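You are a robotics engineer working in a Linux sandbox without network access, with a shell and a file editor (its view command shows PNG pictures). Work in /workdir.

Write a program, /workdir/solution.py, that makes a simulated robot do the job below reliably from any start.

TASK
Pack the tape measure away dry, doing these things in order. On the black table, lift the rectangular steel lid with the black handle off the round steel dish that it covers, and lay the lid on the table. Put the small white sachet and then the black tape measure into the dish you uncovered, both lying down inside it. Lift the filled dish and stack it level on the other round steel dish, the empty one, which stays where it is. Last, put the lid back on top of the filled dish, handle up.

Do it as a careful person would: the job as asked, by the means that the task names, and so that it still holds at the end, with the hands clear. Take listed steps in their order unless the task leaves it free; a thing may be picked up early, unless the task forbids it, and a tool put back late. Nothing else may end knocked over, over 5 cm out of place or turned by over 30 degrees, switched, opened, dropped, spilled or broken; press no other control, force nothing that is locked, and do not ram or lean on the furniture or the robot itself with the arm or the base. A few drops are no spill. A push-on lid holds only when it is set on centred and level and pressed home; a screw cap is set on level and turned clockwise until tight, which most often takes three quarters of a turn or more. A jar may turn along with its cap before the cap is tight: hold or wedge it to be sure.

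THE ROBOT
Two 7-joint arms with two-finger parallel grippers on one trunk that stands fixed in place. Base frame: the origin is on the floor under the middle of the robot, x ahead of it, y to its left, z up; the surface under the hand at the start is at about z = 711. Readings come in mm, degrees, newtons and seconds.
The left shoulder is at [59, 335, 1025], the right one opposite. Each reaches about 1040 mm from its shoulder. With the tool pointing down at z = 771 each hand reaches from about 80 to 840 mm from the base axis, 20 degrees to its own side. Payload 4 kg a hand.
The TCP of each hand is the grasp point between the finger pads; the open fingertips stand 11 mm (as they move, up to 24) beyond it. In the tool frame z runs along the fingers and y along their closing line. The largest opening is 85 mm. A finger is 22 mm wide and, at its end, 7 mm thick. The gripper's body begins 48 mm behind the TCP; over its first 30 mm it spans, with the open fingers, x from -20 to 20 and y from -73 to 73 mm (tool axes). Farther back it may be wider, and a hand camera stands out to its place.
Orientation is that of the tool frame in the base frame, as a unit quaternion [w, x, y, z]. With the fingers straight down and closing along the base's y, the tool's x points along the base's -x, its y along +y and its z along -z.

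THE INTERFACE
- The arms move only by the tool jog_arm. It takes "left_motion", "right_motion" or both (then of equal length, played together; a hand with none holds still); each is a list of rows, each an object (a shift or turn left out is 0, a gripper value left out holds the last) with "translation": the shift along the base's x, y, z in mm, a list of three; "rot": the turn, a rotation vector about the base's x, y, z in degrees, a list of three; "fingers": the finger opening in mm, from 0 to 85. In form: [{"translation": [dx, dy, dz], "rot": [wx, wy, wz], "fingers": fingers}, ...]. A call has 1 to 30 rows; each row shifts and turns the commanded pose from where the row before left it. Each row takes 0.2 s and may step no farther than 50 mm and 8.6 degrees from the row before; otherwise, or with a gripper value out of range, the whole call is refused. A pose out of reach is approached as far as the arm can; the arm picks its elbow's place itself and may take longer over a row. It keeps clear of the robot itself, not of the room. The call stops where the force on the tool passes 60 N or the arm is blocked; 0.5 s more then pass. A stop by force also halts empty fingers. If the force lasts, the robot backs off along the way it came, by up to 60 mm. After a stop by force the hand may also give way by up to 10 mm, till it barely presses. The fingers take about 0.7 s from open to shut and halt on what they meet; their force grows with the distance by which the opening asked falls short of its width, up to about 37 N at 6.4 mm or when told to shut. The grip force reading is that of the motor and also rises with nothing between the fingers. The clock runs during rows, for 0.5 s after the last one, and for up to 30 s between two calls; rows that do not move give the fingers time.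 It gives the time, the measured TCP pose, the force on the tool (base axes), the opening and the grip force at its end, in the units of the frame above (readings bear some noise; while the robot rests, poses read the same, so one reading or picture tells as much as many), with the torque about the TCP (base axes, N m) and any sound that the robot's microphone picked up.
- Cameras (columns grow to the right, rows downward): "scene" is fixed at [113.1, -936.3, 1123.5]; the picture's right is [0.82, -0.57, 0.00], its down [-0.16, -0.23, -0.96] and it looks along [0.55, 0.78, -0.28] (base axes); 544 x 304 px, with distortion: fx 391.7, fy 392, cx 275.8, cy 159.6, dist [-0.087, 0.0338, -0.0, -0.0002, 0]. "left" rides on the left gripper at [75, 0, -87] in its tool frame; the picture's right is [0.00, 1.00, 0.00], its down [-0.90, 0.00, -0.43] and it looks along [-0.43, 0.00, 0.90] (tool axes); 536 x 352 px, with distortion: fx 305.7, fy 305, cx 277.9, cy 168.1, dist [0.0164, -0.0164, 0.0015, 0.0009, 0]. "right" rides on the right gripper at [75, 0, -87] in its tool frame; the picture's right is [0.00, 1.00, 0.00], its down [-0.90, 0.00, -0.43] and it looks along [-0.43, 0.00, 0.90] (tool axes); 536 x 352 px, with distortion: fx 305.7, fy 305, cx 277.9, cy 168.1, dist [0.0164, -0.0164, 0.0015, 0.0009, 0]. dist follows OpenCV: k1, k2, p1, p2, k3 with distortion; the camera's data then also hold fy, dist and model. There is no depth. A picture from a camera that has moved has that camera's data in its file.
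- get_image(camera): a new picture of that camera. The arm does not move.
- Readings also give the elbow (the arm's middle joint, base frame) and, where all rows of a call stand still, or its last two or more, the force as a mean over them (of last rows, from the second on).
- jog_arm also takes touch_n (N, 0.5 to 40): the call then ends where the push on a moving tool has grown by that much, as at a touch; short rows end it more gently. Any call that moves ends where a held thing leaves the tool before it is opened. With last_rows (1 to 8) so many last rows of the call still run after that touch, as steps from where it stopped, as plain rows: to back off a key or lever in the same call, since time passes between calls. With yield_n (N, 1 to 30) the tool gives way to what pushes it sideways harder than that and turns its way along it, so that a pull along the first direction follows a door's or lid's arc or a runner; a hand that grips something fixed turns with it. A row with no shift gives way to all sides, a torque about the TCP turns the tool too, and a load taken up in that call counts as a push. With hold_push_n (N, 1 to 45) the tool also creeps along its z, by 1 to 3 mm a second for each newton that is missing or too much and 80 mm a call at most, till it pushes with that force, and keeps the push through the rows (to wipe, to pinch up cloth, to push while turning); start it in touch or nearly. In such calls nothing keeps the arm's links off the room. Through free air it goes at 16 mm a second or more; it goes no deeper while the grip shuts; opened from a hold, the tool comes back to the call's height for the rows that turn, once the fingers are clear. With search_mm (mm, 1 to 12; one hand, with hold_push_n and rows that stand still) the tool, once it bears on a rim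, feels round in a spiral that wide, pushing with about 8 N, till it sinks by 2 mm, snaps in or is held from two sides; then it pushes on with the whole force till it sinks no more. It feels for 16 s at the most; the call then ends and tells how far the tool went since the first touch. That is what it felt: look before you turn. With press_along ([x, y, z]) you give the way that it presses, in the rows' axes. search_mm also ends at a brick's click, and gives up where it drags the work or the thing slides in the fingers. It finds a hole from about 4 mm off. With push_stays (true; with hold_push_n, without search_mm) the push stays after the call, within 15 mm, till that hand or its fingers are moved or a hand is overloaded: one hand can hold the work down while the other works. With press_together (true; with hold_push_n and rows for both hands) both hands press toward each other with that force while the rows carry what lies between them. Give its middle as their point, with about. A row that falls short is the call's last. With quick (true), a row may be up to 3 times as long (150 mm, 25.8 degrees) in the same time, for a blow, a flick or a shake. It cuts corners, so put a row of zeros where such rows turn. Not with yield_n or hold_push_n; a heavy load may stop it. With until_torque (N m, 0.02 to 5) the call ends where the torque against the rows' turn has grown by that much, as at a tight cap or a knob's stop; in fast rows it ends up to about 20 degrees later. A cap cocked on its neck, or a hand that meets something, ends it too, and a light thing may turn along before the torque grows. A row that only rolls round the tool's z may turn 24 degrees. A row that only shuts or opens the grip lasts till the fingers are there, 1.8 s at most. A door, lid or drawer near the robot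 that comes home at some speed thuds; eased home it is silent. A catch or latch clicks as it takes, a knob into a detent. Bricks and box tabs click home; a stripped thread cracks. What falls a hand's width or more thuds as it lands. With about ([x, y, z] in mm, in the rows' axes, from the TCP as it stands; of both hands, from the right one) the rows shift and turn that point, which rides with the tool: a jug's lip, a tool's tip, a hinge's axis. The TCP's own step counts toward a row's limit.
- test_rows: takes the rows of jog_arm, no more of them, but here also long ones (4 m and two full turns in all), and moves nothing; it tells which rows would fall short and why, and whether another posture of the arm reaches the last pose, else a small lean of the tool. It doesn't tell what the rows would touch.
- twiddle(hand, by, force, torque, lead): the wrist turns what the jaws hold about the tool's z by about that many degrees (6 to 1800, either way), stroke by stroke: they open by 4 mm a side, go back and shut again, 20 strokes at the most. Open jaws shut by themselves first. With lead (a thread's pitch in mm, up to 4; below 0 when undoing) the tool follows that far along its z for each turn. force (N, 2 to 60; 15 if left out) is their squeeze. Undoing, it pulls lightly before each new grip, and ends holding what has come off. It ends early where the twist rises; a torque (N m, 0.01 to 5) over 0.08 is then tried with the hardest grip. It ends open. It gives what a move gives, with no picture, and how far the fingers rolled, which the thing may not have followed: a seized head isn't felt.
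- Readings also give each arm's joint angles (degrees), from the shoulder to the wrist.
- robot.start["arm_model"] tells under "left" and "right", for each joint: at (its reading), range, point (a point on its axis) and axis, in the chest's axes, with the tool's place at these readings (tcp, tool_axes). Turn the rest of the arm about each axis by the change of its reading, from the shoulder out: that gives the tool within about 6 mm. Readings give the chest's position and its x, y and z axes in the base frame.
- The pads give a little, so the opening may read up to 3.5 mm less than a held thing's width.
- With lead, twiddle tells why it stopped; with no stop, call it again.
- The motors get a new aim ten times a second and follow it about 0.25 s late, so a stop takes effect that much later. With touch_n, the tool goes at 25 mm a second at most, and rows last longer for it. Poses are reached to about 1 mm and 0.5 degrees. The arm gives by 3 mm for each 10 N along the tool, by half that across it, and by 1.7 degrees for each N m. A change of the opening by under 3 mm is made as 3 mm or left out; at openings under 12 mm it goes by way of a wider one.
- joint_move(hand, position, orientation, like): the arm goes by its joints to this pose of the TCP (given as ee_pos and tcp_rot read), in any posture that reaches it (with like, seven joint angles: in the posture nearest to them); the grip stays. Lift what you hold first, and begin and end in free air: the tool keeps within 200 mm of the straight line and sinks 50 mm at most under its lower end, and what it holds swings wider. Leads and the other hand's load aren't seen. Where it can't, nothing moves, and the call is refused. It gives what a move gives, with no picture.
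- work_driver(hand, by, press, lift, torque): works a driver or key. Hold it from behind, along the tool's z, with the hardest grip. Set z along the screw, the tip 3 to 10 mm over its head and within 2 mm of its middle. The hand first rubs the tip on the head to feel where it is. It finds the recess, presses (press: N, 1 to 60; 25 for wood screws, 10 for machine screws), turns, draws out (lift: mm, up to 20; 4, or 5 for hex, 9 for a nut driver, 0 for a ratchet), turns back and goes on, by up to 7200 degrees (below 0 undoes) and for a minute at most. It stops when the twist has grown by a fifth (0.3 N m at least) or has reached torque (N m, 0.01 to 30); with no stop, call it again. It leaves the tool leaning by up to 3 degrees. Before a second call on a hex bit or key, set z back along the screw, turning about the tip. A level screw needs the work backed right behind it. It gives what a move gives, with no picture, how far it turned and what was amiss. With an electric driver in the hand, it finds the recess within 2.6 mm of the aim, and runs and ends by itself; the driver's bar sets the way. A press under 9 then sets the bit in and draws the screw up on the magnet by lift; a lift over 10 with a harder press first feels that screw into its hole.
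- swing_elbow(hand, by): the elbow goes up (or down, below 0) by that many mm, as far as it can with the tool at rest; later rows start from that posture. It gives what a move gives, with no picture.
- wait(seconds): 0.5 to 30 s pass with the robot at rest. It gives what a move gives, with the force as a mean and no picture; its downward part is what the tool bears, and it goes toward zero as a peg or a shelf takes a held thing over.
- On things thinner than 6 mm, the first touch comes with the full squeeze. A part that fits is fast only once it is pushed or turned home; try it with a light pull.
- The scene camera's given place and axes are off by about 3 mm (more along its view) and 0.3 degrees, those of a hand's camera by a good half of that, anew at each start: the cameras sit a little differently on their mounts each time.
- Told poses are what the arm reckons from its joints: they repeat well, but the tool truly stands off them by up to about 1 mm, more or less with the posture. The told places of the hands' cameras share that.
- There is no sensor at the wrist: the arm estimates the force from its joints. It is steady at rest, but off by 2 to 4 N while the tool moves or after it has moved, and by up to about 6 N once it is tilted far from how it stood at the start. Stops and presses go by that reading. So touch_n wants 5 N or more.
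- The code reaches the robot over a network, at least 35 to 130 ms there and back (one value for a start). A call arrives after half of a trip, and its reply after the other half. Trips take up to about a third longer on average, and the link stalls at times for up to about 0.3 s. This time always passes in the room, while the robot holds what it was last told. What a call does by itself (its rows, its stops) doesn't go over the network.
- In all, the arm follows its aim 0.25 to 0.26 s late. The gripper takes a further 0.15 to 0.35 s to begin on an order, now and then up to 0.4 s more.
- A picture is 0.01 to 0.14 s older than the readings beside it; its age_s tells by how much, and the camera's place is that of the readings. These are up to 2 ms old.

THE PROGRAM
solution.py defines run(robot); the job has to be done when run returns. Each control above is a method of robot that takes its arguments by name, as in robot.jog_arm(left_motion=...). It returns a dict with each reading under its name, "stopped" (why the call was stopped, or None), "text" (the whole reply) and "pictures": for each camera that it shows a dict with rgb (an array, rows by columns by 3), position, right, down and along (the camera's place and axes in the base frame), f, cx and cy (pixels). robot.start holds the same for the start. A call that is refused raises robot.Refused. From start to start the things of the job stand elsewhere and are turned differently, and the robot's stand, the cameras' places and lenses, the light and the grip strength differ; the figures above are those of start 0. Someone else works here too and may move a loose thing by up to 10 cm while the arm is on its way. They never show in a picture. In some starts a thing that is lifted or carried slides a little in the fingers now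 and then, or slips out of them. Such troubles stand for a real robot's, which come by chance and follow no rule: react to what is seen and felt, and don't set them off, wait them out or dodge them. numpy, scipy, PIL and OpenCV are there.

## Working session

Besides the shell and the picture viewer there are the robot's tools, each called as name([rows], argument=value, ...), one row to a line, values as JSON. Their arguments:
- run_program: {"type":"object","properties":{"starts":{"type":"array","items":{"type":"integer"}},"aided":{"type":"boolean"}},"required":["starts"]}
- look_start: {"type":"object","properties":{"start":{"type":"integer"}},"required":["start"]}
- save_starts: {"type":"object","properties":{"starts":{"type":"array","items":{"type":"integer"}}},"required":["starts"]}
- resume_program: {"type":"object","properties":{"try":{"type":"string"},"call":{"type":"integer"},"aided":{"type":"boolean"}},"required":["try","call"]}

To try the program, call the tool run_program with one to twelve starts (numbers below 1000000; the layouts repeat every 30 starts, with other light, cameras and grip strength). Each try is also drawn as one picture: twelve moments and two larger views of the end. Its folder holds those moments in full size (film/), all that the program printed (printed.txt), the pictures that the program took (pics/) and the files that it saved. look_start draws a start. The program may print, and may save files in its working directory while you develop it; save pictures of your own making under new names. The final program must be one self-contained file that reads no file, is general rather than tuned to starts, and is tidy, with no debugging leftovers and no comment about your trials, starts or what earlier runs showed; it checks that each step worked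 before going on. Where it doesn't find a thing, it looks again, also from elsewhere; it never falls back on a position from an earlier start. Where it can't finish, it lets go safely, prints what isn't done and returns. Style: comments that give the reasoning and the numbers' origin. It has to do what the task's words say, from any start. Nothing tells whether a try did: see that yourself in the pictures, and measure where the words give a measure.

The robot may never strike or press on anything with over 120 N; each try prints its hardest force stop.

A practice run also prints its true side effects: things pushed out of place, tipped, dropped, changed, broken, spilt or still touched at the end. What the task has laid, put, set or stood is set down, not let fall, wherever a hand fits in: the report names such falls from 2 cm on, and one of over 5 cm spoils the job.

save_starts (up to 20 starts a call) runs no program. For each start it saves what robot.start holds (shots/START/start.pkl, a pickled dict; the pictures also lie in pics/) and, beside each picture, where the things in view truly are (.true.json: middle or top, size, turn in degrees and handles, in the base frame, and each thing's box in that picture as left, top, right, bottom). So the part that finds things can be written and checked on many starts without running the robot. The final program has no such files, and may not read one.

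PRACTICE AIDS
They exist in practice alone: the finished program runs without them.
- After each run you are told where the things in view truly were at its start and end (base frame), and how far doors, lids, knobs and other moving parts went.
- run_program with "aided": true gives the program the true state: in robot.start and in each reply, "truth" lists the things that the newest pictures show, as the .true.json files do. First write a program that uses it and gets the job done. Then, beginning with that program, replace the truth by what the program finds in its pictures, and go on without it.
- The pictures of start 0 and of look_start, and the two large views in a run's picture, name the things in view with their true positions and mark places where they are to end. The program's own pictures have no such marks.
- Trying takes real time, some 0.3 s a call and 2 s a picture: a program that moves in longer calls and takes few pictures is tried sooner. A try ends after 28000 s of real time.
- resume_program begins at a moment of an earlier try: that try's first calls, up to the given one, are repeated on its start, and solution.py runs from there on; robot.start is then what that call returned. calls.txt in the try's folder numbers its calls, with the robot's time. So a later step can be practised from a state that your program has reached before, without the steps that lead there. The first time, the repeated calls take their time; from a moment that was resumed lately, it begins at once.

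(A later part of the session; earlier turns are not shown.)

```bash
cd /workdir && cat src/40_plan.py
```

```text
# ---------------------------------------------------------------------------------------------
# Choosing grips and places
# ---------------------------------------------------------------------------------------------

APPROACH = 75.0     # from this far back along the fingers the gripped point is in mid-picture
OVER = 18.0         # what is carried passes this far above the highest thing in its way
WALL_HOLD = 26.0    # how far the pads reach down the dish's wall


@dataclass
class Grip:
    """How a kind of thing is held: the opening on the way in; the openings asked for in turn until
    the fingers halt on it; the readings that mean it is held; the opening to let go; the room the
    hand needs; and how far the thing is carried between two looks at it."""
    wide: float
    asked: tuple
    holds: tuple
    loose: float
    room: float
    leg: float


GRIPS = {
    "lid": Grip(32.0, (0.0,), (4.0, 14.0), 28.0, 3.0, 110.0),
    # Asking for 4 mm under its length or its width holds the sachet without the full squeeze.
    "sachet": Grip(60.0, (36.0, 28.0), (29.0, 52.0), 50.0, 3.0, np.inf),
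    "tape": Grip(78.0, (0.0,), (49.0, 72.0), 68.0, 2.0, np.inf),
    # A dish that slides in the fingers sags, and would drag what it passes over. Short legs keep
    # that under the 50 mm by which other things may end out of place.
    "dish": Grip(20.0, (0.0,), (2.0, 11.0), 16.0, 0.0, 45.0),
}


def hand_points(opening):
    """Points on the hand's outside, in the tool frame: pads, links, body, wrist and camera."""
    half, tip = opening / 2, fingertip(opening)
    finger = np.vstack([grid([-11, 0, 11], [half, half + 7], tip - np.array([0, 12, 24, 36])),
                        grid([-14, 14], [half + 18], [tip - 42]),
                        grid([-20, 0, 20], [half + 31], [tip - 58, tip - 80])])
    ring = 42 * heading_vector(np.arange(0, 360, 45))
    return np.vstack([finger, finger * [1, -1, 1], grid([-20, 20], [-35, 0, 35], [-48, -63]),
                      ring - 78 * UP, ring - 130 * UP, ring - 190 * UP,
                      CAMERA_AT + grid([-20, 20], [-22, 22], [-15, 15])])


def in_base(poses, points):
    """Tool-frame points in the base frame, for each pose."""
    poses = np.asarray(poses, float)
    return points @ np.swapaxes(tool_axes(poses), -1, -2) + poses[..., None, :3]


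def box_gap(points, length, width, height):
    over = np.abs(points - height / 2 * UP) - np.array([length, width, height]) / 2
    return np.linalg.norm(np.maximum(over, 0), axis=-1) + np.minimum(over.max(-1), 0)


def gap(thing, points):
    """Distance from points to a thing. A dish counts as solid under its wall, not under its floor."""
    p = thing.to_local(points)
    if thing.kind == "dish":
        r, z = np.hypot(p[..., 0], p[..., 1]), p[..., 2]
        wall = np.clip((z - FLOOR_Z) / (RIM_Z - FLOOR_Z), 0, 1) * (RIM_R - FLOOR_R) + FLOOR_R - 2
        beside = np.maximum(wall - r, r - RIM_R)
        return np.where(z > RIM_Z, np.hypot(np.maximum(beside, 0), z - RIM_Z), beside)
    if thing.kind == "lid":
        return np.minimum(box_gap(p, *LID_SIZE, LID_PLATE),
                          box_gap(p, 2 * BAR_HALF + BAR_WIDTH, BAR_WIDTH, LID_BAR + BAR_WIDTH / 2))
    return box_gap(p, *(SACHET_SIZE if thing.kind == "sachet" else TAPE_SIZE))


def crowding(points, things, least, enough=8.0):
    """A cost for each set of points: 0 with `enough` more room than `least`, infinite under it."""
    room = np.full(points.shape[:-2], np.inf)
    for thing in things:
        room = np.minimum(room, gap(thing, points).min(-1))
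    return np.where(room < least, np.inf, np.clip(1 - (room - least) / enough, 0, 1) ** 2)


def pinch_poses(point, angles, width, depth, lowest):
    """Poses that have `point` between the pads, `depth` short of the fingertips, lifted where a
    corner of the opened or closing fingertips would come below the height `lowest`."""
    poses = np.hstack([np.tile(point, (len(angles), 1)), angles])
    poses = backed(poses, fingertip(width) - depth)
    corners = grid([-11, 11], [-width / 2 - 16, width / 2 + 16], [fingertip(width)])
    low = in_base(poses, corners)[..., 2].min(-1)
    return shifted(poses, np.maximum(lowest - low, 0)[:, None] * UP)


def rolled_first(angles):
    """Tool angles for rows of heading, pitch and roll in which the hand is rolled first and then
    pitched about its closing line, so that the pads stay parallel to the heading."""
    turns = Rotation.from_euler("ZXY", angles[:, [0, 2, 1]] * [1, 1, -1], degrees=True)
    return turns.as_euler("ZYX", degrees=True) * [1, -1, 1]


def grasps(thing):
    """Poses that grip a level thing, each with a cost. Leaning hands reach farther, but cost more."""
    if thing.kind == "lid":
        # Across the bar, which lies 17 mm up the pads so that a small slide does not lose it.
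        # The bar is round, so the hand may lean about it as well as along it.
        angles = grid([thing.yaw, thing.yaw + 180], np.arange(0, 51, 5), np.arange(-35, 36, 7))
        poses = pinch_poses(thing.at + LID_BAR * UP, rolled_first(angles), BAR_WIDTH, 17,
                            thing.at[2] + LID_PLATE + 4)
        return poses, angles[:, 1] / 30 + np.abs(angles[:, 2]) / 15
    if thing.kind == "sachet":
        # By two opposite edges, fingertips on the table. A pitched finger meets the 4 mm edge
        # with its lower corner only, so that corner goes beside the sachet's middle, or at the
        # end of the arm's reach nearer to its end.
        options = grid(thing.yaw + np.arange(0, 360, 7.5), [0, *np.arange(15, 67, 3)], [0], [0, 6, 11])
        angles, nearer = options[:, :3], options[:, 3]
        askew = np.abs(wrap(angles[:, 0] - thing.yaw, 90))
        lengthwise = np.abs(wrap(angles[:, 0] - thing.yaw, 180)) < 45
        pitch = np.radians(angles[:, 1])
        poses = pinch_poses(thing.at, angles, SACHET_SIZE[0], 0, thing.at[2])
        ahead = np.where(pitch > 0, 11 * np.cos(pitch) - 1.5 / np.tan(pitch + 1e-6), 0) - nearer
        return (shifted(poses, ahead[:, None] * heading_vector(angles[:, 0])),
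                angles[:, 1] / 30 + (askew / 18) ** 2 + 0.3 * lengthwise + (nearer / 5) ** 2)
    if thing.kind == "tape":
        # Along the belt clip the pads meet two plain faces. Across it one pad would bear on the
        # lock slide, and on one diagonal on the hook; those are for a tape out of easier reach.
        angles = grid(thing.yaw + np.arange(0, 360, 7.5), np.arange(0, 61, 5), [0, -7, 7, -14, 14])
        closing = wrap(angles[:, 0] - 90 - thing.yaw, 180)
        awkward = np.interp(closing, [-90, -75, -60, -22, -15, -7, 0, 7, 15, 30, 60, 75, 90],
                            [7, 8, 14, 14, 2, 0.5, 0, 0.5, 2, 8, 9, 8, 7])
        poses = pinch_poses(thing.at + 15 * UP, rolled_first(angles), TAPE_SIZE[0], 11, thing.at[2] + 4)
        return poses, angles[:, 1] / 30 + (angles[:, 2] / 9) ** 2 + awkward
    # The dish by its wall, the pads parallel to it. The filled dish weighs about 5 N, 70 mm from
    # the pads; a weak grip of 20 N bears that moment only over most of the wall's 30 mm.
    where, flip, pitch = grid(np.arange(0, 360, 10), [-1, 1], [0, 10, 20, 30]).T
    angles = rolled_first(np.stack([where + 90 * flip, pitch, flip * WALL_LEAN], -1))
    rim = thing.at + (RIM_R - 2) * heading_vector(where) + RIM_Z * UP
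    depth = (WALL_HOLD - 11 * np.sin(np.radians(pitch))) / np.cos(np.radians(pitch))
    return backed(np.hstack([rim, angles]), (fingertip(5.0) - depth)[:, None]), pitch / 10


def easiest(hands, cost, *stages):
    """The hand, and its pose at each stage, for which the cost and the strains add up to the least."""
    total = np.array([cost + sum(hand.strain(hand.unwound(poses)) for poses in stages) for hand in hands])
    which, index = np.unravel_index(np.argmin(total), total.shape)
    if not np.isfinite(total[which, index]):
        raise Trouble("neither hand reaches there")
    return hands[which], *(hands[which].unwound(poses[index]) for poses in stages)


def goals_at(point):
    """Goals are rows of x, y, z, yaw, cost: here one place, turned any way."""
    return grid(*np.reshape(point, (3, 1)), np.arange(0, 360, 10), [0])


def goals_on_table(kind, table, things, place_cost):
    """Places that lie wholly on bare table and leave the hands room at the other things."""
    chart, room = table
    half = np.abs(outline(kind)).max(0)[:2]
    # Points at most 18 mm apart: with 10 mm of room at each, nothing lies between them.
    foot = grid(*(np.linspace(-h, h, int(h / 9) + 2) for h in half), [0])
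    if kind == "dish":
        foot = foot[np.linalg.norm(foot, axis=1) < RIM_R]
    spots = chart.points(TABLE)[::8, ::8][room[::8, ::8] > half.min() / 2]
    for thing in things:
        spots = spots[~thing.spans(spots)]
    cost = np.repeat(place_cost(spots), 12)
    spots, yaw = np.repeat(spots, 12, 0), np.tile(np.arange(0, 180, 15), len(spots))
    margin = sample(room, chart.cells(spin(foot, yaw[:, None]) + spots[:, None])).min(1)
    ok = (margin > 10) & np.isfinite(cost)
    spots, yaw, cost, margin = spots[ok], yaw[ok], cost[ok], margin[ok]
    foot = spin(foot, yaw[:, None]) + spots[:, None]
    cost += (2 * np.clip(1 - (margin - 10) / 25, 0, 1) ** 2
             + 5 * crowding(foot, [thing.grounded for thing in things], 8, 55))
    goals = np.column_stack([spots, yaw, cost])[np.argsort(cost)[:200]]
    return np.vstack([goals, goals + [0, 0, 0, 180, 0]])


def stretch(hand, points):
    """How hard it is for the hand to work 40 mm over each point."""
    return np.min([hand.strain(np.column_stack([points + 40 * UP, hand.bearing(points),
                                                np.tile([pitch, 0], (len(points), 1))])) + pitch / 30
                   for pitch in (0, 15, 30, 45)], 0)


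def onward_cost(hands, spots, target):
    """For each spot, how hard it is to take a thing from there to the target with one hand."""
    return (np.linalg.norm(spots - target.at, axis=1) / 400
            + np.min([stretch(hand, spots) + np.minimum(stretch(hand, target.at[None]), 20)
                      for hand in hands], 0))


def goals_inside(kind, dish, others):
    """Places on the dish's floor. The tape is higher than the wall, so it must not lie on the
    sachet. It goes 23 mm off the middle, where it leaves the lid leaning least, and then reaches
    5 mm beyond the middle; the sachet keeps clear of that."""
    size, radii = (SACHET_SIZE, [28, 32, 36]) if kind == "sachet" else (TAPE_SIZE, [5, 11, 17, 23])
    radius, where, yaw = grid(radii, np.arange(0, 360, 30), np.arange(0, 360, 15)).T
    at = dish.at + radius[:, None] * heading_vector(where) + FLOOR_Z * UP
    face = grid(np.linspace(-0.5, 0.5, 13), np.linspace(-0.5, 0.5, 13), [0]) * size
    foot = spin(np.vstack([face, outline(kind)]), yaw[:, None]) + at[:, None] + 2 * UP
    if kind == "sachet":
        middle = np.linalg.norm((foot - dish.at)[..., :2], axis=-1).min(1)
        cost = np.where(middle < 9, np.inf, ((20 - middle) / 6) ** 2)
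    else:
        cost = ((23 - radius) / 10) ** 2
    cost += crowding(foot, [dish], 1.5, 4.0) + 3 * crowding(foot, others, 2.0)
    return np.column_stack([at, yaw, cost])[np.isfinite(cost)]


def carried(pose, thing, goals):
    """The tool poses that bring a thing, held at `pose`, to each goal, keeping it level."""
    turn = goals[:, 3] - thing.yaw
    return np.column_stack([goals[:, :3] + spin(pose[:3] - thing.at, turn), pose[3] + turn,
                            np.tile(pose[4:], (len(goals), 1))])


def moved_with(pose, before, after):
    """The tool pose that stands to the thing `after` as `pose` does to the thing `before`."""
    return tool_pose(after.to_base(before.to_local(pose[:3])),
                     after.axes @ before.axes.T @ tool_axes(pose), pose[3])


@dataclass
class Plan:
    cost: float
    hand: Hand
    pick: np.ndarray
    place: np.ndarray
    goal: np.ndarray


def plan_place(hand, pick, thing, goals, others, height):
    """The best goal for a thing that is held at `pick` and carried with its foot at `height`."""
    places = hand.unwound(carried(pick, thing, goals))
    cost = goals[:, 4] + hand.strain(places) + np.abs(places[:, 3] - pick[3]) / 150
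    ok = np.flatnonzero(np.isfinite(cost))
    if len(ok):
        grip = GRIPS[thing.kind]
        cost[ok] += crowding(in_base(places[ok], hand_points(grip.loose)), others, grip.room)
        ok = np.argsort(cost)[:60]
        above = shifted(places[ok], (height - goals[ok, 2:3]) * UP)
        total = cost[ok] + hand.path_strain(shifted(pick, (height - thing.at[2]) * UP), above)
        best = np.argmin(total)
        if np.isfinite(total[best]):
            return Plan(total[best], hand, pick, places[ok[best]], goals[ok[best]])
    return None


def plan_transfer(hands, thing, goals, near_pick, near_place, height, extra_cost):
    """The cheapest hand, grip and goal. Grips are tried from the cheapest on, until one alone
    costs more than the best whole plan so far."""
    grip, options = GRIPS[thing.kind], []
    poses, base_cost = grasps(thing)
    for hand in hands:
        picks = hand.unwound(poses)
        cost = base_cost + np.maximum(hand.strain(picks), hand.strain(backed(picks, APPROACH)))
        picks, cost = picks[np.isfinite(cost)], cost[np.isfinite(cost)]
        if len(picks):
            shell = hand_points(grip.wide)
            points = in_base(picks, np.vstack([shell, shell - APPROACH / 2 * UP]))
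            cost += crowding(points, near_pick, grip.room) + extra_cost(picks, points)
            options += [(c, hand, p) for c, p in zip(cost, picks) if np.isfinite(c)]
    best = None
    for cost, hand, pick in sorted(options, key=lambda option: option[0]):
        if best and cost >= best.cost:
            break
        plan = plan_place(hand, pick, thing, goals, near_place, height)
        if plan and (not best or cost + plan.cost < best.cost):
            best = replace(plan, cost=cost + plan.cost)
    return best


def view_poses(hand, point, distance, slant):
    """Poses from which the hand's camera has `point` a little above mid-picture, clear of the
    fingers, from about that distance and that angle off the vertical; each with a cost."""
    angles = grid(np.arange(0, 360, 15), np.arange(-25, 86, 10), np.arange(-45, 46, 15))
    poses = np.hstack([np.zeros((len(angles), 3)), angles])
    axes = tool_axes(poses)
    sight = axes @ (CAMERA_ALONG - 0.12 * CAMERA_DOWN)
    sight /= np.linalg.norm(sight, axis=1, keepdims=True)
    poses[:, :3] = point - distance * sight - axes @ CAMERA_AT
    poses = hand.unwound(poses)
    cost = hand.strain(poses) + ((np.degrees(np.arccos(-sight[:, 2])) - slant) / 12) ** 2
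    ok = np.isfinite(cost) & (poses[:, 2] > CLEAR_Z - 15)
    return poses[ok], cost[ok]
```

```bash
cd /workdir && cat src/50_sight.py
```

```text
# ---------------------------------------------------------------------------------------------
# Keeping track of the things
# ---------------------------------------------------------------------------------------------

KINDS = {"lid": "lid", "dish": "dish", "spare": "dish", "sachet": "sachet", "tape": "tape"}
CONTENTS = ("tape", "sachet")
MOVED = 120.0       # someone may move a thing by 100 mm; it is looked for this far round
LID_RISE = 4.0      # the tape's clip stands 5 mm over the rim and props the lid's middle up by this


class Scene:
    """Where the things are, as far as the hand cameras have shown. The dish is the one that the
    lid covers at the start, the spare is the other one."""

    def __init__(self, body):
        self.body = body
        self.known = {}         # name: where it was last seen
        self.table = None       # the chart of the bare table
        self.mistaken = []      # finds that a closer look did not bear out

    # --- what the known places mean ----------------------------------------------------------

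    def others(self, *names):
        return [thing for name, thing in self.known.items() if name not in names]

    def seen(self, name):
        """The dish is at first only presumed, under the lid."""
        return name in self.known and self.known[name].score > 0

    def inside(self, name):
        """Whether it lies flat on the dish's floor."""
        if name not in self.known or "dish" not in self.known:
            return False
        thing, dish = self.known[name], self.known["dish"]
        x, y, z = dish.to_local(thing.at)
        return (np.hypot(x, y) < FLOOR_R - 10 and abs(z - FLOOR_Z) < 8
                and np.hypot(*(thing.lean - dish.lean)) < 12 and not self.standing(name))

    def standing(self, name):
        return name in self.known and self.known[name].look.startswith("standing")

    def riders(self, name):
        """The things that go along with it."""
        return [n for n in CONTENTS if name == "dish" and self.inside(n)]

    def under(self, name, cover):
        """Whether one thing is hidden by the other."""
        low, high = self.known.get(name), self.known.get(cover)
        return bool(low and high and high.at[2] > low.at[2] + 7 and high.apart(low) < 60)

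    def lid_aside(self):
        lid = self.known["lid"]
        return lid.at[2] < TABLE + 8 and lid.tilt < 6

    def nested(self):
        """Whether the dish is in the spare, seated or wedged; one that rides on the rim leans more."""
        dish, spare = self.known.get("dish"), self.known.get("spare")
        return self.under("spare", "dish") and dish.apart(spare) < 35 and dish.tilt < 12

    def covered(self):
        lid, dish = self.known["lid"], self.known["dish"]
        return lid.apart(dish) < 8 and abs(lid.at[2] - dish.at[2] - RIM_Z - LID_RISE) < 8 and lid.tilt < 9

    def update(self, name, thing):
        """Note a thing's new place; what lies in it goes along."""
        last = self.known.get(name)
        for rider in self.riders(name):
            self.known[rider] = self.known[rider].following(last.at, thing.at, thing.axes @ last.axes.T)
        self.known[name] = thing

    # --- finding things in pictures ----------------------------------------------------------

    def rests(self, name, views, low, high):
        """Where the thing may rest within a box: height, corners, the thing that bears it, and the
        views without what stands higher. The dish only gets into the spare by being carried."""
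        places = [(TABLE, low, high, None)]
        if name == "lid":
            places.append((TABLE + RIM_Z, low, high, None))
        if name == "lid" and self.nested():
            places.append((TABLE + FLOOR_Z + RIM_Z + LID_RISE, low, high, None))
        bearers = ["dish", "spare", "lid"] if name in CONTENTS else []
        if name == "dish" and name in self.known and self.known[name].at[2] > TABLE + 5:
            bearers = ["spare"]
        for bearer in bearers:
            thing = self.known.get(bearer)
            rise, reach = (LID_PLATE, 100) if bearer == "lid" else (FLOOR_Z, 55)
            if thing and np.all((low - reach < thing.at[:2]) & (thing.at[:2] < high + reach)):
                places.append((thing.at[2] + rise, thing.at[:2] - reach, thing.at[:2] + reach, bearer))
        for z, low, high, bearer in places:
            above = [t for n, t in self.known.items() if n not in (name, bearer) and name != "lid"
                     and t.at[2] + HEIGHTS[t.kind] > z + 5 and not self.under(n, bearer)]
            yield z, low, high, bearer, [view.without(above) for view in views]

    def fits(self, name, views, box):
        """The best few level fits in each view, on each thing that may bear it, each with its view.
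        The camera's errors differ from view to view by more than the width of a sharp edge, so
        the views are not pooled."""
        kind, last = KINDS[name], self.known.get(name)
        for z, low, high, bearer, masked in self.rests(name, views, *box):
            look = "sachet on steel" if name == "sachet" and bearer else kind
            for view in masked:
                guesses, least = search(kind, look, view, z, low, high), 0
                if last and abs(last.at[2] - z) < 7:
                    guesses.append(replace(last.level, at=np.array([*last.at[:2], z]), look=look))
                if name == "dish" and bearer:   # the empty spare fits one 14 mm higher nearly as well
                    spare = search(kind, look, view, TABLE, low, high)[0]
                    least = refine(spare, [view], (3, 3, 0, 0, 0, 0)).score + 0.1
                for guess in guesses:
                    fit = refine(guess, [view], (3, 3, 0, 3, 0, 0))
                    if name == "sachet" and not bearer:
                        fit.score *= paper_likeness(fit, view)
                    if fit.score > least and self.possible(name, fit) and self.borne(name, fit, bearer):
                        yield fit, view

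    def borne(self, name, fit, bearer):
        """One view hardly tells a small thing's height, but it can only be on what is below it."""
        if bearer:
            return self.known[bearer].spans(fit.at)
        low = [thing for thing in self.others(*CONTENTS) if thing.at[2] < TABLE + 8]
        return name not in CONTENTS or not any(thing.spans(fit.at) for thing in low)

    def possible(self, name, fit):
        """A leaning thing is propped up, not sunk into the table, and a dish in the very place of
        the spare is the spare."""
        spare, flat = self.known.get("spare"), fit.at[2] < TABLE + 6
        lowest = fit.to_base(0.7 * outline(fit.kind))[:, 2].min()
        return (lowest > TABLE - 5 and fit.tilt < (1 if flat else 40)
                and not (name == "dish" and flat and spare and fit.apart(spare) < RIM_R)
                and all(fit.apart(wrong) > 25 for wrong in self.mistaken))

    def leaning(self, name, fits):
        """The best of the level fits, or a leaning one that scores clearly better. A slight lean
        is common; a wide one, after a fall, is only tried when nothing level fits well."""
        level, view = fits[0]
        best, tries = level, [(level, view, (3,) * 6, level.score + (0.1 if name == "tape" else 0.03))]
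        if level.score < level.shape.enough + 0.12:
            needed = max(level.score + 0.15, level.shape.enough + 0.08)
            tries += [(fit, view, (8, 8, 10, 8, 12, 12), needed) for fit, view in fits[:4]]
        for guess, view, spread, needed in tries:
            fit = refine(guess, [view], spread)
            if fit.score > max(best.score, needed) and fit.tilt > 1.5 and self.possible(name, fit):
                best = fit
        return best

    def locate(self, name, views, anywhere=False, level=False):
        """Find the thing in these views, near where it last was or anywhere; True if found."""
        last = self.known.get(name)
        box = WORK_AREA if anywhere or not last else (last.at[:2] - MOVED, last.at[:2] + MOVED)
        fits = sorted(self.fits(name, views, box), reverse=True, key=lambda f: (
            f[0].score - f[0].shape.enough + 0.05 * bool(last and f[0].apart(last) < 8)))
        if not fits:
            return False
        best = fits[0][0] if level or name == "sachet" else self.leaning(name, fits)
        if best.score < best.shape.enough:
            return False
        if last:
            best.yaw = last.yaw + wrap(best.yaw - last.yaw, best.shape.period)
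        self.update(name, best)
        if name == "lid" and best.at[2] > TABLE + 30 and not self.seen("dish"):
            self.known["dish"] = Thing("dish", best.grounded.at)
        if last and best.apart(last) > 8:
            for rider in self.riders(name):     # it may have been turned as well
                self.locate(rider, views)
        return True

    def fit_tumbled(self, views, point, reach):
        """The best fit of a tape whose clip does not show. Black on black, its silhouette is faint
        and like others in any one view, so here the views are pooled and the clutter is masked."""
        chart, room = self.table
        views = [view.without(self.mistaken).for_black(chart.points(TABLE + 3)[room < 1]) for view in views]
        fits = [refine(guess, masked, (3, 3, 0, 8, 0, 0))
                for z, low, high, _, masked in self.rests("tape", views, point[:2] - reach, point[:2] + reach)
                for look in TUMBLED for guess in search_tumbled(look, masked, z, low, high)]
        return max(fits, key=lambda fit: fit.score, default=Thing("tape", point))

    # --- taking the pictures -----------------------------------------------------------------

    def look_at(self, point, distance, slant, unlike=()):
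        """A view of the point by the hand that gets there most easily, from another side than
        the views `unlike`."""
        options = []
        for hand in self.body.hands:
            poses, cost = view_poses(hand, point, distance, slant)
            change = poses - hand.pose
            cost += np.linalg.norm(change[:, :3], axis=1) / 300 + np.abs(change[:, 3:]).sum(1) / 120
            for view in unlike:
                apart = np.linalg.norm(in_base(poses, CAMERA_AT[None])[:, 0] - view.position, axis=1)
                cost += 8 * np.clip(1 - apart / (0.6 * distance), 0, 1)
            options += [(c, hand, pose) for c, pose in zip(cost, poses)]
        if not options:
            raise Trouble("no hand can look there")
        _, hand, pose = min(options, key=lambda option: option[0])
        hand.go(pose)
        return hand.view()

    def look_round(self, point, distance):
        """Three views of the point: from above and from two sides."""
        views = []
        for slant in (8, 28, 28):
            views.append(self.look_at(point, distance, slant, views))
        return views

    def survey(self, aside=0.0):
        """Six overlapping views of the whole table from 430 mm up, shifted by `aside`."""
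        views = []
        for hand, y in zip(self.body.hands, (210, -110)):
            for x, pitch in ((470, 25), (640, 25), (790, 33)):
                hand.go(np.array([x - aside, y + aside, 1030, 0, pitch, 0]))
                views.append(hand.view())
        return views

    def look_near(self, name):
        """Look for a thing from above its last place, then from the side; the view that showed it."""
        point, views = self.known[name].at, []
        for distance, slant in ((300 if name == "lid" else 260, 8), (340, 28)):
            views.append(self.look_at(point, distance, slant, views))
            if self.locate(name, views[-1:]):
                return views[-1]
        return None

    def look_for_tumbled(self):
        """A tape that falls on a rim turns over and bounces by up to 170 mm. The likeliest places
        in views from afar are looked at from nearer by. Returns a view that showed it."""
        point = self.known["tape"].grounded.at
        wide = self.look_round(point, 380)
        for _ in range(3):
            guess = self.fit_tumbled(wide, point, 190)
            views = self.look_round(guess.at + 20 * UP, 270)
            if self.locate("tape", views):
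                return views[0]
            fit = self.fit_tumbled(views, guess.at, 30)
            if fit.score > fit.shape.enough:
                self.update("tape", fit)
                return views[0]
            self.mistaken.append(guess)
        return None

    def look_everywhere(self, name):
        """Survey the table from two sets of places. A find has to be borne out from nearer by."""
        before = dict(self.known)
        for aside in (0, 70):
            views = self.survey(aside)
            while len(self.mistaken) < 4 and self.locate(name, views, anywhere=True):
                view = self.look_near(name)
                if view:
                    return view
                self.mistaken.append(self.known.pop(name))
                self.known.update(before)
        return None

    def seek(self, name):
        """Look for a thing near its last place, then all over the table; the view that showed it."""
        looks = [partial(self.look_everywhere, name)]
        if name in self.known:
            looks[:0] = [partial(self.look_near, name)] + [self.look_for_tumbled] * (name == "tape")
        for look in looks:
            try:
                view = look()
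            finally:
                self.mistaken.clear()
            if view:
                return view
        raise Trouble(f"the {name} is not to be seen")

    def review(self, names):
        """Look at these things again, unless they are hidden. One view shows a dish's contents."""
        view = None
        for name in names:
            by_tape = name == "sachet" and self.inside("sachet") and self.inside("tape")
            if (self.under(name, "lid") or self.under(name, "dish")
                    or by_tape and self.known[name].apart(self.known["tape"]) < 15):
                continue
            if view and self.inside(name) and self.locate(name, [view]):
                continue
            try:
                view = self.seek(name)
            except Trouble:
                if not by_tape:
                    raise
                # A sachet that was in the dish and is nowhere else has got under the tape.
                self.known[name] = replace(self.known[name], at=self.known["tape"].at)

    def take_stock(self):
        """Survey the table: the things of the job, and the room between them."""
        views = self.survey()
        for name in ("lid", "spare", "sachet", "tape"):
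            if not self.locate(name, views, anywhere=True) and name in ("lid", "spare"):
                self.seek(name)
        self.table = free_table(views, self.others())
```

```bash
cd /workdir && cat src/60_job.py
```

```text
# ---------------------------------------------------------------------------------------------
# The job
# ---------------------------------------------------------------------------------------------

class Job:
    def __init__(self, robot):
        self.body = Body(robot)
        self.scene = Scene(self.body)
        self.known = self.scene.known
        self.doubtful = []      # things to be looked at before the next step is chosen
        self.redo = set()       # things to be taken and set down again even if they lie right
        self.presses = 0

    # --- planning ----------------------------------------------------------------------------

    def carry_height(self, name):
        """Foot height that clears a dish's rim, and the tape and the stack where they are higher."""
        others = self.scene.others(name, *self.scene.riders(name))
        return max([TABLE + RIM_Z] + [thing.at[2] + HEIGHTS[thing.kind] for thing in others]) + OVER

    def beside_goal(self, name):
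        """What the hand must keep off when it sets the thing down."""
        return self.scene.others(name, *self.scene.riders(name), *(["spare"] if name == "dish" else []))

    def plan(self, name, goals):
        """The best way to take the thing to one of the goals, or None."""
        thing = self.known[name]
        chart, room = self.scene.table

        def grip_cost(picks, points):
            if name == "dish":      # the nearer the tape, the less its weight pulls at the grip
                return np.linalg.norm(picks[:, :2] - self.known["tape"].at[:2], axis=1) / 15
            near_clutter = np.clip(1 - sample(room, chart.cells(points)) / 10, 0, 1)
            return 4 * (near_clutter * (points[..., 2] < TABLE + 25)).max(1) * (thing.at[2] < TABLE + 5)

        beside = [t for n, t in self.known.items() if n != name and not self.scene.under(n, name)]
        return plan_transfer(self.body.hands, thing.level, goals, beside, self.beside_goal(name),
                             self.carry_height(name), grip_cost)

    def table_goals(self, name, place_cost):
        others = self.scene.others(name, *self.scene.riders(name))
        return goals_on_table(KINDS[name], self.scene.table, others, place_cost)

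    # --- taking hold -------------------------------------------------------------------------

    def reach_for(self, name, goals):
        """Bring a hand to just short of the grip, following the thing if it has been moved.
        Returns the hand and the pose in which to grip."""
        confirmed = self.known[name].look in TUMBLED    # no single view shows such a tape well
        for _ in range(5):
            before, plan = self.known[name], self.plan(name, goals())
            if not plan:
                raise Trouble(f"no hand can take the {name} from where it is to where it belongs")
            pose = moved_with(plan.pick, before.level, before)
            plan.hand.go(backed(pose, APPROACH), GRIPS[before.kind].wide)
            if not self.scene.locate(name, [plan.hand.view()]) and not confirmed:
                self.scene.review([name] + self.scene.riders(name))
                confirmed = self.known[name].apart(before) < 5     # it only shows badly from here
                continue
            after = self.known[name]
            if np.linalg.norm(after.at - before.at) < 8 and abs(after.yaw - before.yaw) < 7:
                return plan.hand, moved_with(plan.pick, before.level, after)
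        raise Trouble(f"the {name} does not stay in one place")

    def pick(self, name, hand, pose):
        """Go the last stretch by feel, see that the thing is still there, and grip."""
        grip = GRIPS[KINDS[name]]
        hand.move(backed(pose, 50), step=15.0)
        hand.trim(backed(pose, 50))
        short = hand.feel(pose)
        if short is None and name == "sachet":      # 4 mm thick: the fingertips feel for the table
            short = hand.feel(shifted(pose, -16 * UP))
            short = short and short - 16
        if short is not None:
            if short > 13:
                raise Trouble(f"a finger met something on the way to the {name}")
            # Closing fingertips swing forward, so a hand that touched down has to rise by that.
            swing = (fingertip(grip.holds[0]) - fingertip(grip.wide)) * -tool_axes(pose)[2, 2]
            hand.jog([{"translation": [0, 0, swing + (0 if name == "sachet" else 2)]}])
        # From so near, a thing in its place scores over 0.6 and a moved one under 0.25.
        if self.known[name].look not in TUMBLED and self.fit_near(name, hand.view()).score < 0.35:
            raise Trouble(f"the {name} is no longer under the hand")
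        for opening in grip.asked:
            hand.grip(opening)
            if self.holds(name, hand):
                return
        raise Trouble(f"the {name} is not between the fingers")

    def fit_near(self, name, view, pool=None):
        """The best fit within a few millimetres and degrees of the known place, or of the pool."""
        view = view.without([self.known[rider] for rider in self.scene.riders(name)])
        return refine(self.known[name], [view], (2,) * 6 if pool is None else (3,) * 6, pool)

    def holds(self, name, hand):
        low, high = GRIPS[KINDS[name]].holds
        return max(low, hand.asked + 1.5) < hand.opening < high

    # --- carrying ----------------------------------------------------------------------------

    @contextmanager
    def bearing(self, name, hand):
        """Round a move with a load: keep track of the load, and make sure it is still held."""
        before = hand.pose
        try:
            yield
        finally:
            turn = tool_axes(hand.pose) @ tool_axes(before).T
            self.scene.update(name, self.known[name].following(before[:3], hand.pose[:3], turn))
            if not self.holds(name, hand):
                self.redo.add(name)
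                raise Trouble(f"the {name} slipped out of the fingers")

    def has_slid(self, name, hand, view):
        """Whether the thing sits clearly otherwise in the fingers than it did; if so, notes how.
        Fits at this range stray by up to 5 degrees and 10 mm, and the touch takes up that much."""
        held = self.known[name]
        if name == "sachet" or held.look in TUMBLED:
            return False
        firm = self.fit_near(name, view)
        slid = self.fit_near(name, view, slides(held, hand.pose[:3], tool_axes(hand.pose)))
        far = np.hypot(*(slid.lean - held.lean)) > 7 or np.linalg.norm(slid.at - held.at) > 12
        if far and slid.score > max(firm.score + 0.08, SHAPES[held.kind].enough):
            self.scene.update(name, slid)
            return True
        return name == "dish" and max(firm.score, slid.score) < 0.35

    def carry(self, name, hand, pose):
        """Carry the thing to the pose in legs, with a look after each. Returns the last view, or
        None as soon as the thing has slid."""
        start = hand.pose
        way = pose - start
        length = max(np.linalg.norm(way[:3]), RIM_R * np.radians(abs(way[3])))
        legs = 1 if np.hypot(*way[:2]) < 15 else int(length / GRIPS[KINDS[name]].leg) + 1
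        for leg in range(legs):
            with self.bearing(name, hand):
                hand.move(start + way * (leg + 1) / legs, step=22.0, turn=6.0)
            view = hand.view()
            if self.has_slid(name, hand, view):
                if name == "dish":      # what is left of the hold cannot keep it level
                    raise Trouble("the dish slid in the fingers")
                return None
        return view

    def lower(self, name, hand, plan, early):
        """Lower the thing by feel. True if it came to rest at its goal, or up to `early` mm sooner.
        A dish going into the spare is let slide the last 12 mm: any deeper, and the outer finger
        would wedge between the two walls and drag the spare along."""
        nesting = name == "dish" and plan.goal[2] > TABLE + 5
        depth = -12 if nesting else 10
        with self.bearing(name, hand):
            hand.trim(np.array([*plan.place[:2], hand.pose[2], *plan.place[3:]]))
            short = hand.feel(shifted(plan.place, -depth * UP))
        return nesting if short is None else short < depth + early

    def deliver(self, name, hand, goals, onto, early):
        """Take the held thing to a goal and set it down there. It is planned anew, and levelled,
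        whenever it has slid or the thing `onto` turns out to stand elsewhere."""
        for _ in range(6):
            held, target, height = self.known[name], self.known[onto], self.carry_height(name)
            level = moved_with(hand.pose, held, held.level)
            plan = plan_place(hand, level, held.level, goals(), self.beside_goal(name), height)
            if not plan:
                break
            view = (self.carry(name, hand, shifted(level, (height - held.at[2]) * UP))
                    and self.carry(name, hand, shifted(plan.place, (height - plan.goal[2]) * UP)))
            if view:
                self.scene.locate(onto, [view], level=True)     # if the load hides it, the touch tells
                if self.known[onto].apart(target) < 5 and self.lower(name, hand, plan, early):
                    return
        raise Trouble(f"the {name} did not come to rest in its place")

    def set_aside(self, name, hand):
        """Set the held thing down, as it hangs, on the nearest place that will bear it."""
        held = self.known[name]
        sag = np.abs(outline(held.kind)).max() * np.sin(np.radians(held.tilt))
        height = self.carry_height(name) + sag

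        def way(spots):
            return np.linalg.norm((spots[:, :3] - held.at)[:, :2], axis=1) / 12

        goals = self.table_goals(name, way)
        if name == "dish":
            nest = goals_at(self.known["spare"].at + FLOOR_Z * UP)
            goals = np.vstack([goals, np.column_stack([nest[:, :4], way(nest)])])
        plan = plan_place(hand, hand.pose, held, goals, self.beside_goal(name), height)
        with suppress(Trouble), self.bearing(name, hand):
            if plan and np.hypot(*(plan.goal[:2] - held.at[:2])) > 20:
                hand.move(shifted(hand.pose, (height - held.at[2]) * UP),
                          shifted(plan.place, (height - plan.goal[2]) * UP), step=22.0, turn=6.0)
        with suppress(Trouble), self.bearing(name, hand):
            # 12 N is enough to swing a sagging thing back in the fingers until it stands flat.
            hand.feel(shifted(hand.pose, (TABLE - self.known[name].at[2] - sag - 10) * UP), 12.0)

    def let_go(self, name, hand):
        """Open, and draw the fingers out the way they point."""
        wider = hand.opening + 9 * self.holds(name, hand)
        hand.grip(np.clip(wider, GRIPS[KINDS[name]].loose, OPEN))
        hand.jog(hand.rows([backed(hand.pose, 30)], 8.0, 8.0))
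        hand.jog(hand.rows([hand.raised(backed(hand.pose, 30), CLEAR_Z)], 30.0, 8.0))

    def transfer(self, name, goals, onto, early):
        """Move a thing to one of the `goals()`, which depend on where the thing `onto` is. If no
        one grip serves at both ends, it goes as far as a handier place on the table."""
        self.redo.discard(name)
        if not self.plan(name, goals()):
            goals = partial(self.table_goals, name,
                            partial(onward_cost, self.body.hands, target=self.known[onto]))
        hand, pose = self.reach_for(name, goals)
        try:
            self.pick(name, hand, pose)
            self.deliver(name, hand, goals, onto, early)
        except Trouble:
            if self.holds(name, hand):
                self.set_aside(name, hand)
            raise
        finally:
            self.let_go(name, hand)

    # --- the steps ---------------------------------------------------------------------------

    def uncover(self):
        """The lid goes where it is easy to take on to the spare, out of the filled dish's way."""
        def place_cost(spots):
            dish, spare = self.known["dish"], self.known["spare"]
            off_path = np.min([np.linalg.norm(spots - point, axis=1)
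                               for point in np.linspace(dish.at, spare.at, 9)], 0)
            return (onward_cost(self.body.hands, spots, spare)
                    + 3 * np.clip(1 - off_path / (RIM_R + LID_SIZE[0] / 2), 0, 1))

        self.doubtful = ["lid"]
        self.transfer("lid", partial(self.table_goals, "lid", place_cost), "dish", 18)

    def pack(self, name):
        def goals():
            packed = [self.known[n] for n in self.scene.riders("dish") if n != name]
            return goals_inside(name, self.known["dish"].level, packed)

        self.scene.review([name] if self.scene.inside("sachet") else ["dish", name])
        if name == "sachet" and self.scene.inside("tape"):
            self.redo.add("tape")       # the tape goes in after the sachet
        if name == "tape" and not len(goals()):
            self.redo.add("sachet")
            raise Trouble("the sachet leaves no room for the tape")
        self.doubtful = ["dish", name] + ["sachet"] * (name == "tape")
        self.transfer(name, goals, "dish", 8 if name == "sachet" else 14)

    def lay_down(self):
        """A tape that fell and stands on its rim, 56 mm high and 27 thick, is taken by that rim,
        leaned over by 65 degrees and set on the table: from 26 degrees on it comes to lie flat."""
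        self.doubtful = ["dish", "tape"]
        tape, wide = self.known["tape"], GRIPS["tape"].wide
        lift = (self.carry_height("tape") - tape.at[2]) * UP
        options = grid([tape.yaw - 90, tape.yaw + 90], [-30, -15, 0, 35, 50, 65], [0], [11, 6, 1])
        angles, depth = options[:, :3], options[:, 3:]      # a shallow grip stays over a dish's wall
        picks, ends = (pinch_poses(tape.at + 28 * UP, a, TAPE_SIZE[0], depth, TABLE)
                       for a in (angles, angles + np.sign(20 - angles) * [0, 65, 0]))
        cost = (crowding(in_base(picks, hand_points(wide)), self.scene.others("tape"), 0)
                + (picks[:, 4] / 40) ** 2 + (ends[:, 4] / 50) ** 2 - depth[:, 0] / 8)
        hand, pick, end = easiest(self.body.hands, cost, picks, shifted(ends, lift))
        hand.go(backed(pick, APPROACH), wide)
        try:
            self.pick("tape", hand, pick)
            self.known["tape"] = replace(tape, at=tape.at + lift, look="upturned")
            hand.move(shifted(pick, lift), end, step=22.0, turn=6.0)
        finally:
            if self.holds("tape", hand):
                self.set_aside("tape", hand)
            self.let_go("tape", hand)

    def stack(self):
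        """A dish that misses the spare's opening touches its rim, 28 mm short of the seat."""
        self.scene.review(["spare"])
        self.doubtful = ["dish", *CONTENTS]
        self.transfer("dish", lambda: goals_at(self.known["spare"].at + FLOOR_Z * UP), "spare", 20)

    def press_level(self):
        """A dish that wedged on its way into the spare is seated by pressing its high side, along
        the wall so that the stack does not tip; 14 N at first, harder if that does not do it."""
        self.presses += 1
        self.doubtful = ["dish"]
        dish = self.known["dish"]
        high = dish.at[:2] - RIM_R * dish.axes[:2, 2] / np.linalg.norm(dish.axes[:2, 2])
        poses, cost = grasps(dish.level)
        poses = backed(poses, WALL_HOLD)
        cost += (np.linalg.norm(poses[:, :2] - high, axis=1) / 20) ** 2
        hand, pose = easiest(self.body.hands, cost, poses)
        hand.go(backed(pose, APPROACH), 0.0)
        self.scene.locate("dish", [hand.view()])
        pose = shifted(pose, self.known["dish"].grounded.at - dish.grounded.at)
        hand.move(backed(pose, 25), step=15.0)
        hand.jog(hand.rows([backed(pose, -14)], 4.0, 2.0), touch_n=6.0 + 8 * self.presses)
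        hand.move(backed(pose, APPROACH), step=15.0)

    def cover(self):
        self.doubtful = ["lid", "dish"]
        self.transfer("lid", lambda: goals_at(self.known["dish"].at + (RIM_Z + LID_RISE) * UP), "dish", 16)

    def open_steps(self):
        """The steps that the things' places do not show as done, in their order, with their words."""
        scene = self.scene
        if not scene.table:
            return [(scene.take_stock, "finding the things, and all that follows")]
        loose = [name for name in ("sachet", "tape") if not scene.inside(name) or name in self.redo]
        stacked = scene.nested()
        steps = [(self.lay_down, "laying the fallen tape down")] if scene.standing("tape") else []
        if (loose or not stacked) and (not scene.lid_aside() or "lid" in self.redo):
            steps.append((self.uncover, "laying the lid on the table"))
        steps += [(partial(self.pack, name), f"putting the {name} into the dish") for name in loose]
        if not stacked:
            steps.append((self.stack, "stacking the dish on the other one"))
        elif scene.lid_aside() and self.known["dish"].tilt > 2.2 and self.presses < 3:
            steps.append((self.press_level, "seating the dish level"))
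        if steps or not scene.covered() or "lid" in self.redo:
            steps.append((self.cover, "putting the lid back on"))
        return steps

    def work(self):
        """Look at what the last step changed, then do the first step that is open, until none is.
        The same trouble six times over is taken to be lasting."""
        troubles = []
        for _ in range(40):
            try:
                self.scene.review(self.doubtful)
                self.doubtful = []
                steps = self.open_steps()
                if not steps:
                    return
                steps[0][0]()
            except Trouble as trouble:
                print(f"Trouble: {trouble}.")
                troubles.append(str(trouble))
                if troubles.count(str(trouble)) == 6:
                    return


def run(robot):
    job = Job(robot)
    job.work()
    for hand in job.body.hands:
        with suppress(Trouble):
            hand.park()
    undone = [words for _, words in job.open_steps()] + [f"checking the {name}" for name in job.doubtful]
    print(f"Not done: {'; '.join(undone)}." if undone else "The tape measure is packed away.")
```

```bash
cd /workdir && ls runs | tail -15 && cat dev/lg.sh && grep -l "174" runs/024/* -r 2>/dev/null | head; ls runs/024 | head -30
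```

```text
021_start128
021_start131
021_start133
022_start122
023_start121
024_start165
024_start167
024_start168
024_start169
024_start170
024_start172
024_start173
024_start174
024_start176
024_start179
#!/bin/bash
# lg.sh run from_pic to_pic
awk -v a="$2" -v b="${3:-999}" '/^#/{n=substr($1,2)+0} n>=a && n<=b' /workdir/runs/$1/log.txt | sed -E 's/\[ +/[/g; s/ +/ /g; s/ \]/]/g; s/\. / /g; s/\.\]/]/g; s/lean\[-?0 -?0\] //; s/transfer://; s/ [0-9.]+s$//' | cut -c1-210
```

```bash
cd /workdir && cat runs/024_start174/printed.txt; grep -n -i "did not arrive\|out of reach\|Trouble" runs/024_start174/log.txt; dev/lg.sh 024_start174 16 40 | head -120
```

```text
Trouble: the dish slid in the fingers.
Trouble: the right hand did not arrive: out of reach.
Trouble: the lid is no longer under the hand.
The tape measure is packed away.
bad 2 notfound 1 slid 1 pics 62
87:   TROUBLE the dish slid in the fingers
102:   TROUBLE the right hand did not arrive: out of reach
149:   TROUBLE the lid is no longer under the hand
#16 t118 pack/review/seek:sachet/look_near l [545 120 859 -75 25 0] w85.1
 loc sachet ok [562.6 61.3 711] y164 s0.87 err[1.6 1.3 0] dyaw-1 ttilt0 moved2
 plan sachet r c3.5 pick[562 60 736 74 18 0] place[783 20 750 30 18 0] goal[784 20 725 120 1]
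#17 t128 pack/sachet/reach_for r [556 38 808 74 18 0] w60.4
 loc sachet ok [562.1 62.8 711] y164 s0.77 err[1.1 2.8 0] dyaw-1 ttilt0 moved2
 feel() -> None at [561.5 60.9 735.7] F[-1.2 0.4 0.7] w60.4
 feel() -> 11.5 at [562.2 61.5 731.9] F[0.2 0.4 1.2] w60.4
#18 t137 pack/sachet/pick r [561 62 736 74 18 -0] w60.4
 near sachet s0.88 err[1.1 2.8 0] dyaw-1 ttilt0
 grip 36 -> 36.0 g0
 grip 28 -> 32.0 g18
#19 t140 pack/sachet/deliver/carry r [561 61 797 74 18 0] w32.0
 held tilt0 err[2 2.8 -0.4] dyaw-1 ttilt0 g18
#20 t144 pack/sachet/deliver/carry r [784 21 796 30 19 0] w32.0
 held tilt0 err[3.7 0.9 -0.5] dyaw-1 ttilt0 g18
 loc dish ok [817.7 38.3 711] y0 s0.85 err[3.7 2.3 0] dyaw0 ttilt0 moved2
 feel() -> 10.2 at [784.1 20.7 750.4] F[0.1 -0.3 0.4] w32.0
#21 t155 review/seek:dish/look_near r [765 8 859 30 25 0] w85.1
 loc dish ok [817.8 39 711] y0 s0.83 err[3.8 3 0] dyaw0 ttilt0 moved1
 loc sachet ok [784.9 22.7 725] y120 s0.71 err[3.9 2.7 0] dyaw0 ttilt0 moved1
#22 t164 pack/review/seek:tape/look_near l [864 209 858 -30 25 0] w85.1
 loc tape ok [912.6 177.4 711] y282 s0.87 err[2.6 1.4 -0.5] dyaw1 ttilt0 moved5
 plan tape l c5.3 pick[908 177 743 17 35 -9] place[833 49 757 35 35 -9] goal[838 51 725 300 0]
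#23 t169 pack/tape/reach_for l [865 175 805 17 34 -9] w78.5
 loc tape ok [910.9 177 711] y282 s0.85 err[0.9 1 -0.5] dyaw1 ttilt0 moved2
 feel() -> None at [905.2 177.8 742.7] F[-0.3 0.4 0.1] w78.5
#24 t174 pack/tape/pick l [905 178 743 17 34 -9] w78.5
 near tape s0.89 err[0.9 1 -0.5] dyaw1 ttilt0
 grip 0 -> 57.8 g38
#25 t178 pack/tape/deliver/carry l [905 177 802 17 34 -8] w57.8
 held tilt0 s0.91/t3 s0.91/t3 err[1.2 0.8 -0.6] dyaw0 ttilt0 g37
#26 t180 pack/tape/deliver/carry l [833 48 805 35 35 -9] w57.8
 held tilt0 s0.90/t3 s0.90/t3 err[0.6 1.2 -0.2] dyaw1 ttilt0 g37
 loc dish ok [814.4 38 711] y0 s0.77 err[0.4 2 0] dyaw0 ttilt0 moved3
 feel() -> 9.9 at [832.8 48.3 757.2] F[-1.5 -3.3 -0.6] w57.8
#27 t195 review/seek:dish/look_near l [762 8 858 30 25 -0] w85.1
 loc dish ok [813 38.5 711] y0 s0.75 err[-1 2.5 0] dyaw0 ttilt0 moved1
 loc tape ok [838 52.1 725] y300 s0.91 err[1 2.1 -0.5] dyaw1 ttilt0 moved2
 loc sachet ok [780.4 21 725] y121 s0.64 err[-0.6 1 0] dyaw1 ttilt0 moved1
#28 t209 stack/review/seek:spare/look_near r [431 -176 859 75 25 -0] w85.1
 loc spare ok [449.1 -116.1 711] y0 s0.86 err[1.1 2.9 0] dyaw0 ttilt0 moved4
 plan dish l c5.1 pick[788 106 751 20 -0 -22] place[462 -45 765 -10 -0 -22] goal[449 -116 725 330 0]
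#29 t220 stack/dish/reach_for l [778 134 820 20 -0 -22] w20.1
 loc dish ok [814.2 37.6 711] y0 s0.78 err[0.2 1.6 0] dyaw0 ttilt0 moved1
 feel() -> None at [790.2 105.1 751.3] F[-1.6 -1.9 2] w20.1
#30 t225 stack/dish/pick l [790 105 751 20 -0 -22] w20.1
 near dish s0.79 err[0.2 1.6 0] dyaw0 ttilt0
 grip 0 -> 4.0 g35
#31 t229 stack/dish/deliver/carry l [791 103 815 20 0 -22] w3.3
 held SLID tilt10 s0.53/t5 s0.83/t10 err[0.1 2.7 2] dyaw0 ttilt10 g34
 TROUBLE the dish slid in the fingers
 feel(12.0,) -> 27.6 at [791.3 103.7 768.1] F[0.3 -0.7 1.2] w2.6
#32 t242 review/seek:dish/look_near l [769 62 867 15 15 -15] w85.1
 loc dish ok [812 30 711] y-1 s0.79 err[-0 3 0] dyaw-0 ttilt0 moved1
 loc tape ok [833.8 12.6 725] y299 s0.89 err[1.8 1.6 -0.5] dyaw1 ttilt0 moved31
 loc sachet ok [774.5 20.5 725] y107 s0.74 err[-1.5 1.5 0] dyaw0 ttilt0 moved9
#33 t254 stack/review/seek:spare/look_near r [433 -174 859 75 25 0] w85.1
 loc spare ok [449.6 -116 711] y0 s0.85 err[1.6 3 0] dyaw0 ttilt0 moved0
 plan dish r c5.0 pick[787 -38 751 -20 -0 22] place[451 -188 765 1 -0 22] goal[450 -116 725 20 0]
#34 t264 stack/dish/reach_for r [778 -65 821 -20 -0 22] w20.1
 loc dish ok [816.7 26.9 711] y-1 s0.84 err[4.7 -0.1 0] dyaw0 ttilt0 moved6
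 feel() -> None at [792 -41 750.4] F[-1.4 -0.4 -0.4] w20.1
#35 t269 stack/dish/pick r [792 -41 750 -20 0 22] w20.1
 near dish s0.78 err[4.7 -0.1 0] dyaw0 ttilt0
 grip 0 -> 3.6 g35
 TROUBLE the right hand did not arrive: out of reach
 feel(12.0,) -> 11.1 at [792.6 -39.9 749.6] F[-1.3 -1.1 -1.3] w3.3
#36 t286 review/seek:dish/look_near r [758 28 858 -0 25 0] w85.1
 loc dish ok [825.7 29.9 711] y-1 s0.82 err[4.7 1.9 0] dyaw0 ttilt0 moved8
 loc tape ok [847.7 10 725] y291 s0.91 err[6.7 1 -0.5] dyaw1 ttilt0 moved2
 loc sachet ok [791.6 26.9 725] y98 s0.71 err[5.6 0.9 0] dyaw1 ttilt0 moved7
#37 t291 stack/review/seek:spare/look_near r [391 -101 859 -15 25 -0] w85.1
 loc spare ok [453.1 -117.8 711] y0 s0.75 err[5.1 1.2 0] dyaw0 ttilt0 moved4
 plan dish r c5.5 pick[779 -25 751 -40 -0 22] place[454 -190 765 1 -0 22] goal[453 -118 725 40 0]
#38 t298 stack/dish/reach_for r [761 -47 821 -40 -0 22] w20.1
 loc dish ok [824.5 26.8 711] y-1 s0.84 err[3.5 -1.2 0] dyaw0 ttilt0 moved3
 feel() -> None at [779.3 -28.2 750.5] F[-1.7 -0.2 0.5] w20.1
#39 t303 stack/dish/pick r [779 -28 750 -40 -0 22] w20.1
 near dish s0.82 err[3.5 -1.2 0] dyaw0 ttilt0
 grip 0 -> 5.0 g36
#40 t307 stack/dish/deliver/carry r [779 -30 809 -40 0 22] w5.0
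 held tilt0 s0.82/t0 s0.80/t1 err[2 -1.8 -0.7] dyaw-0 ttilt1 g36
```

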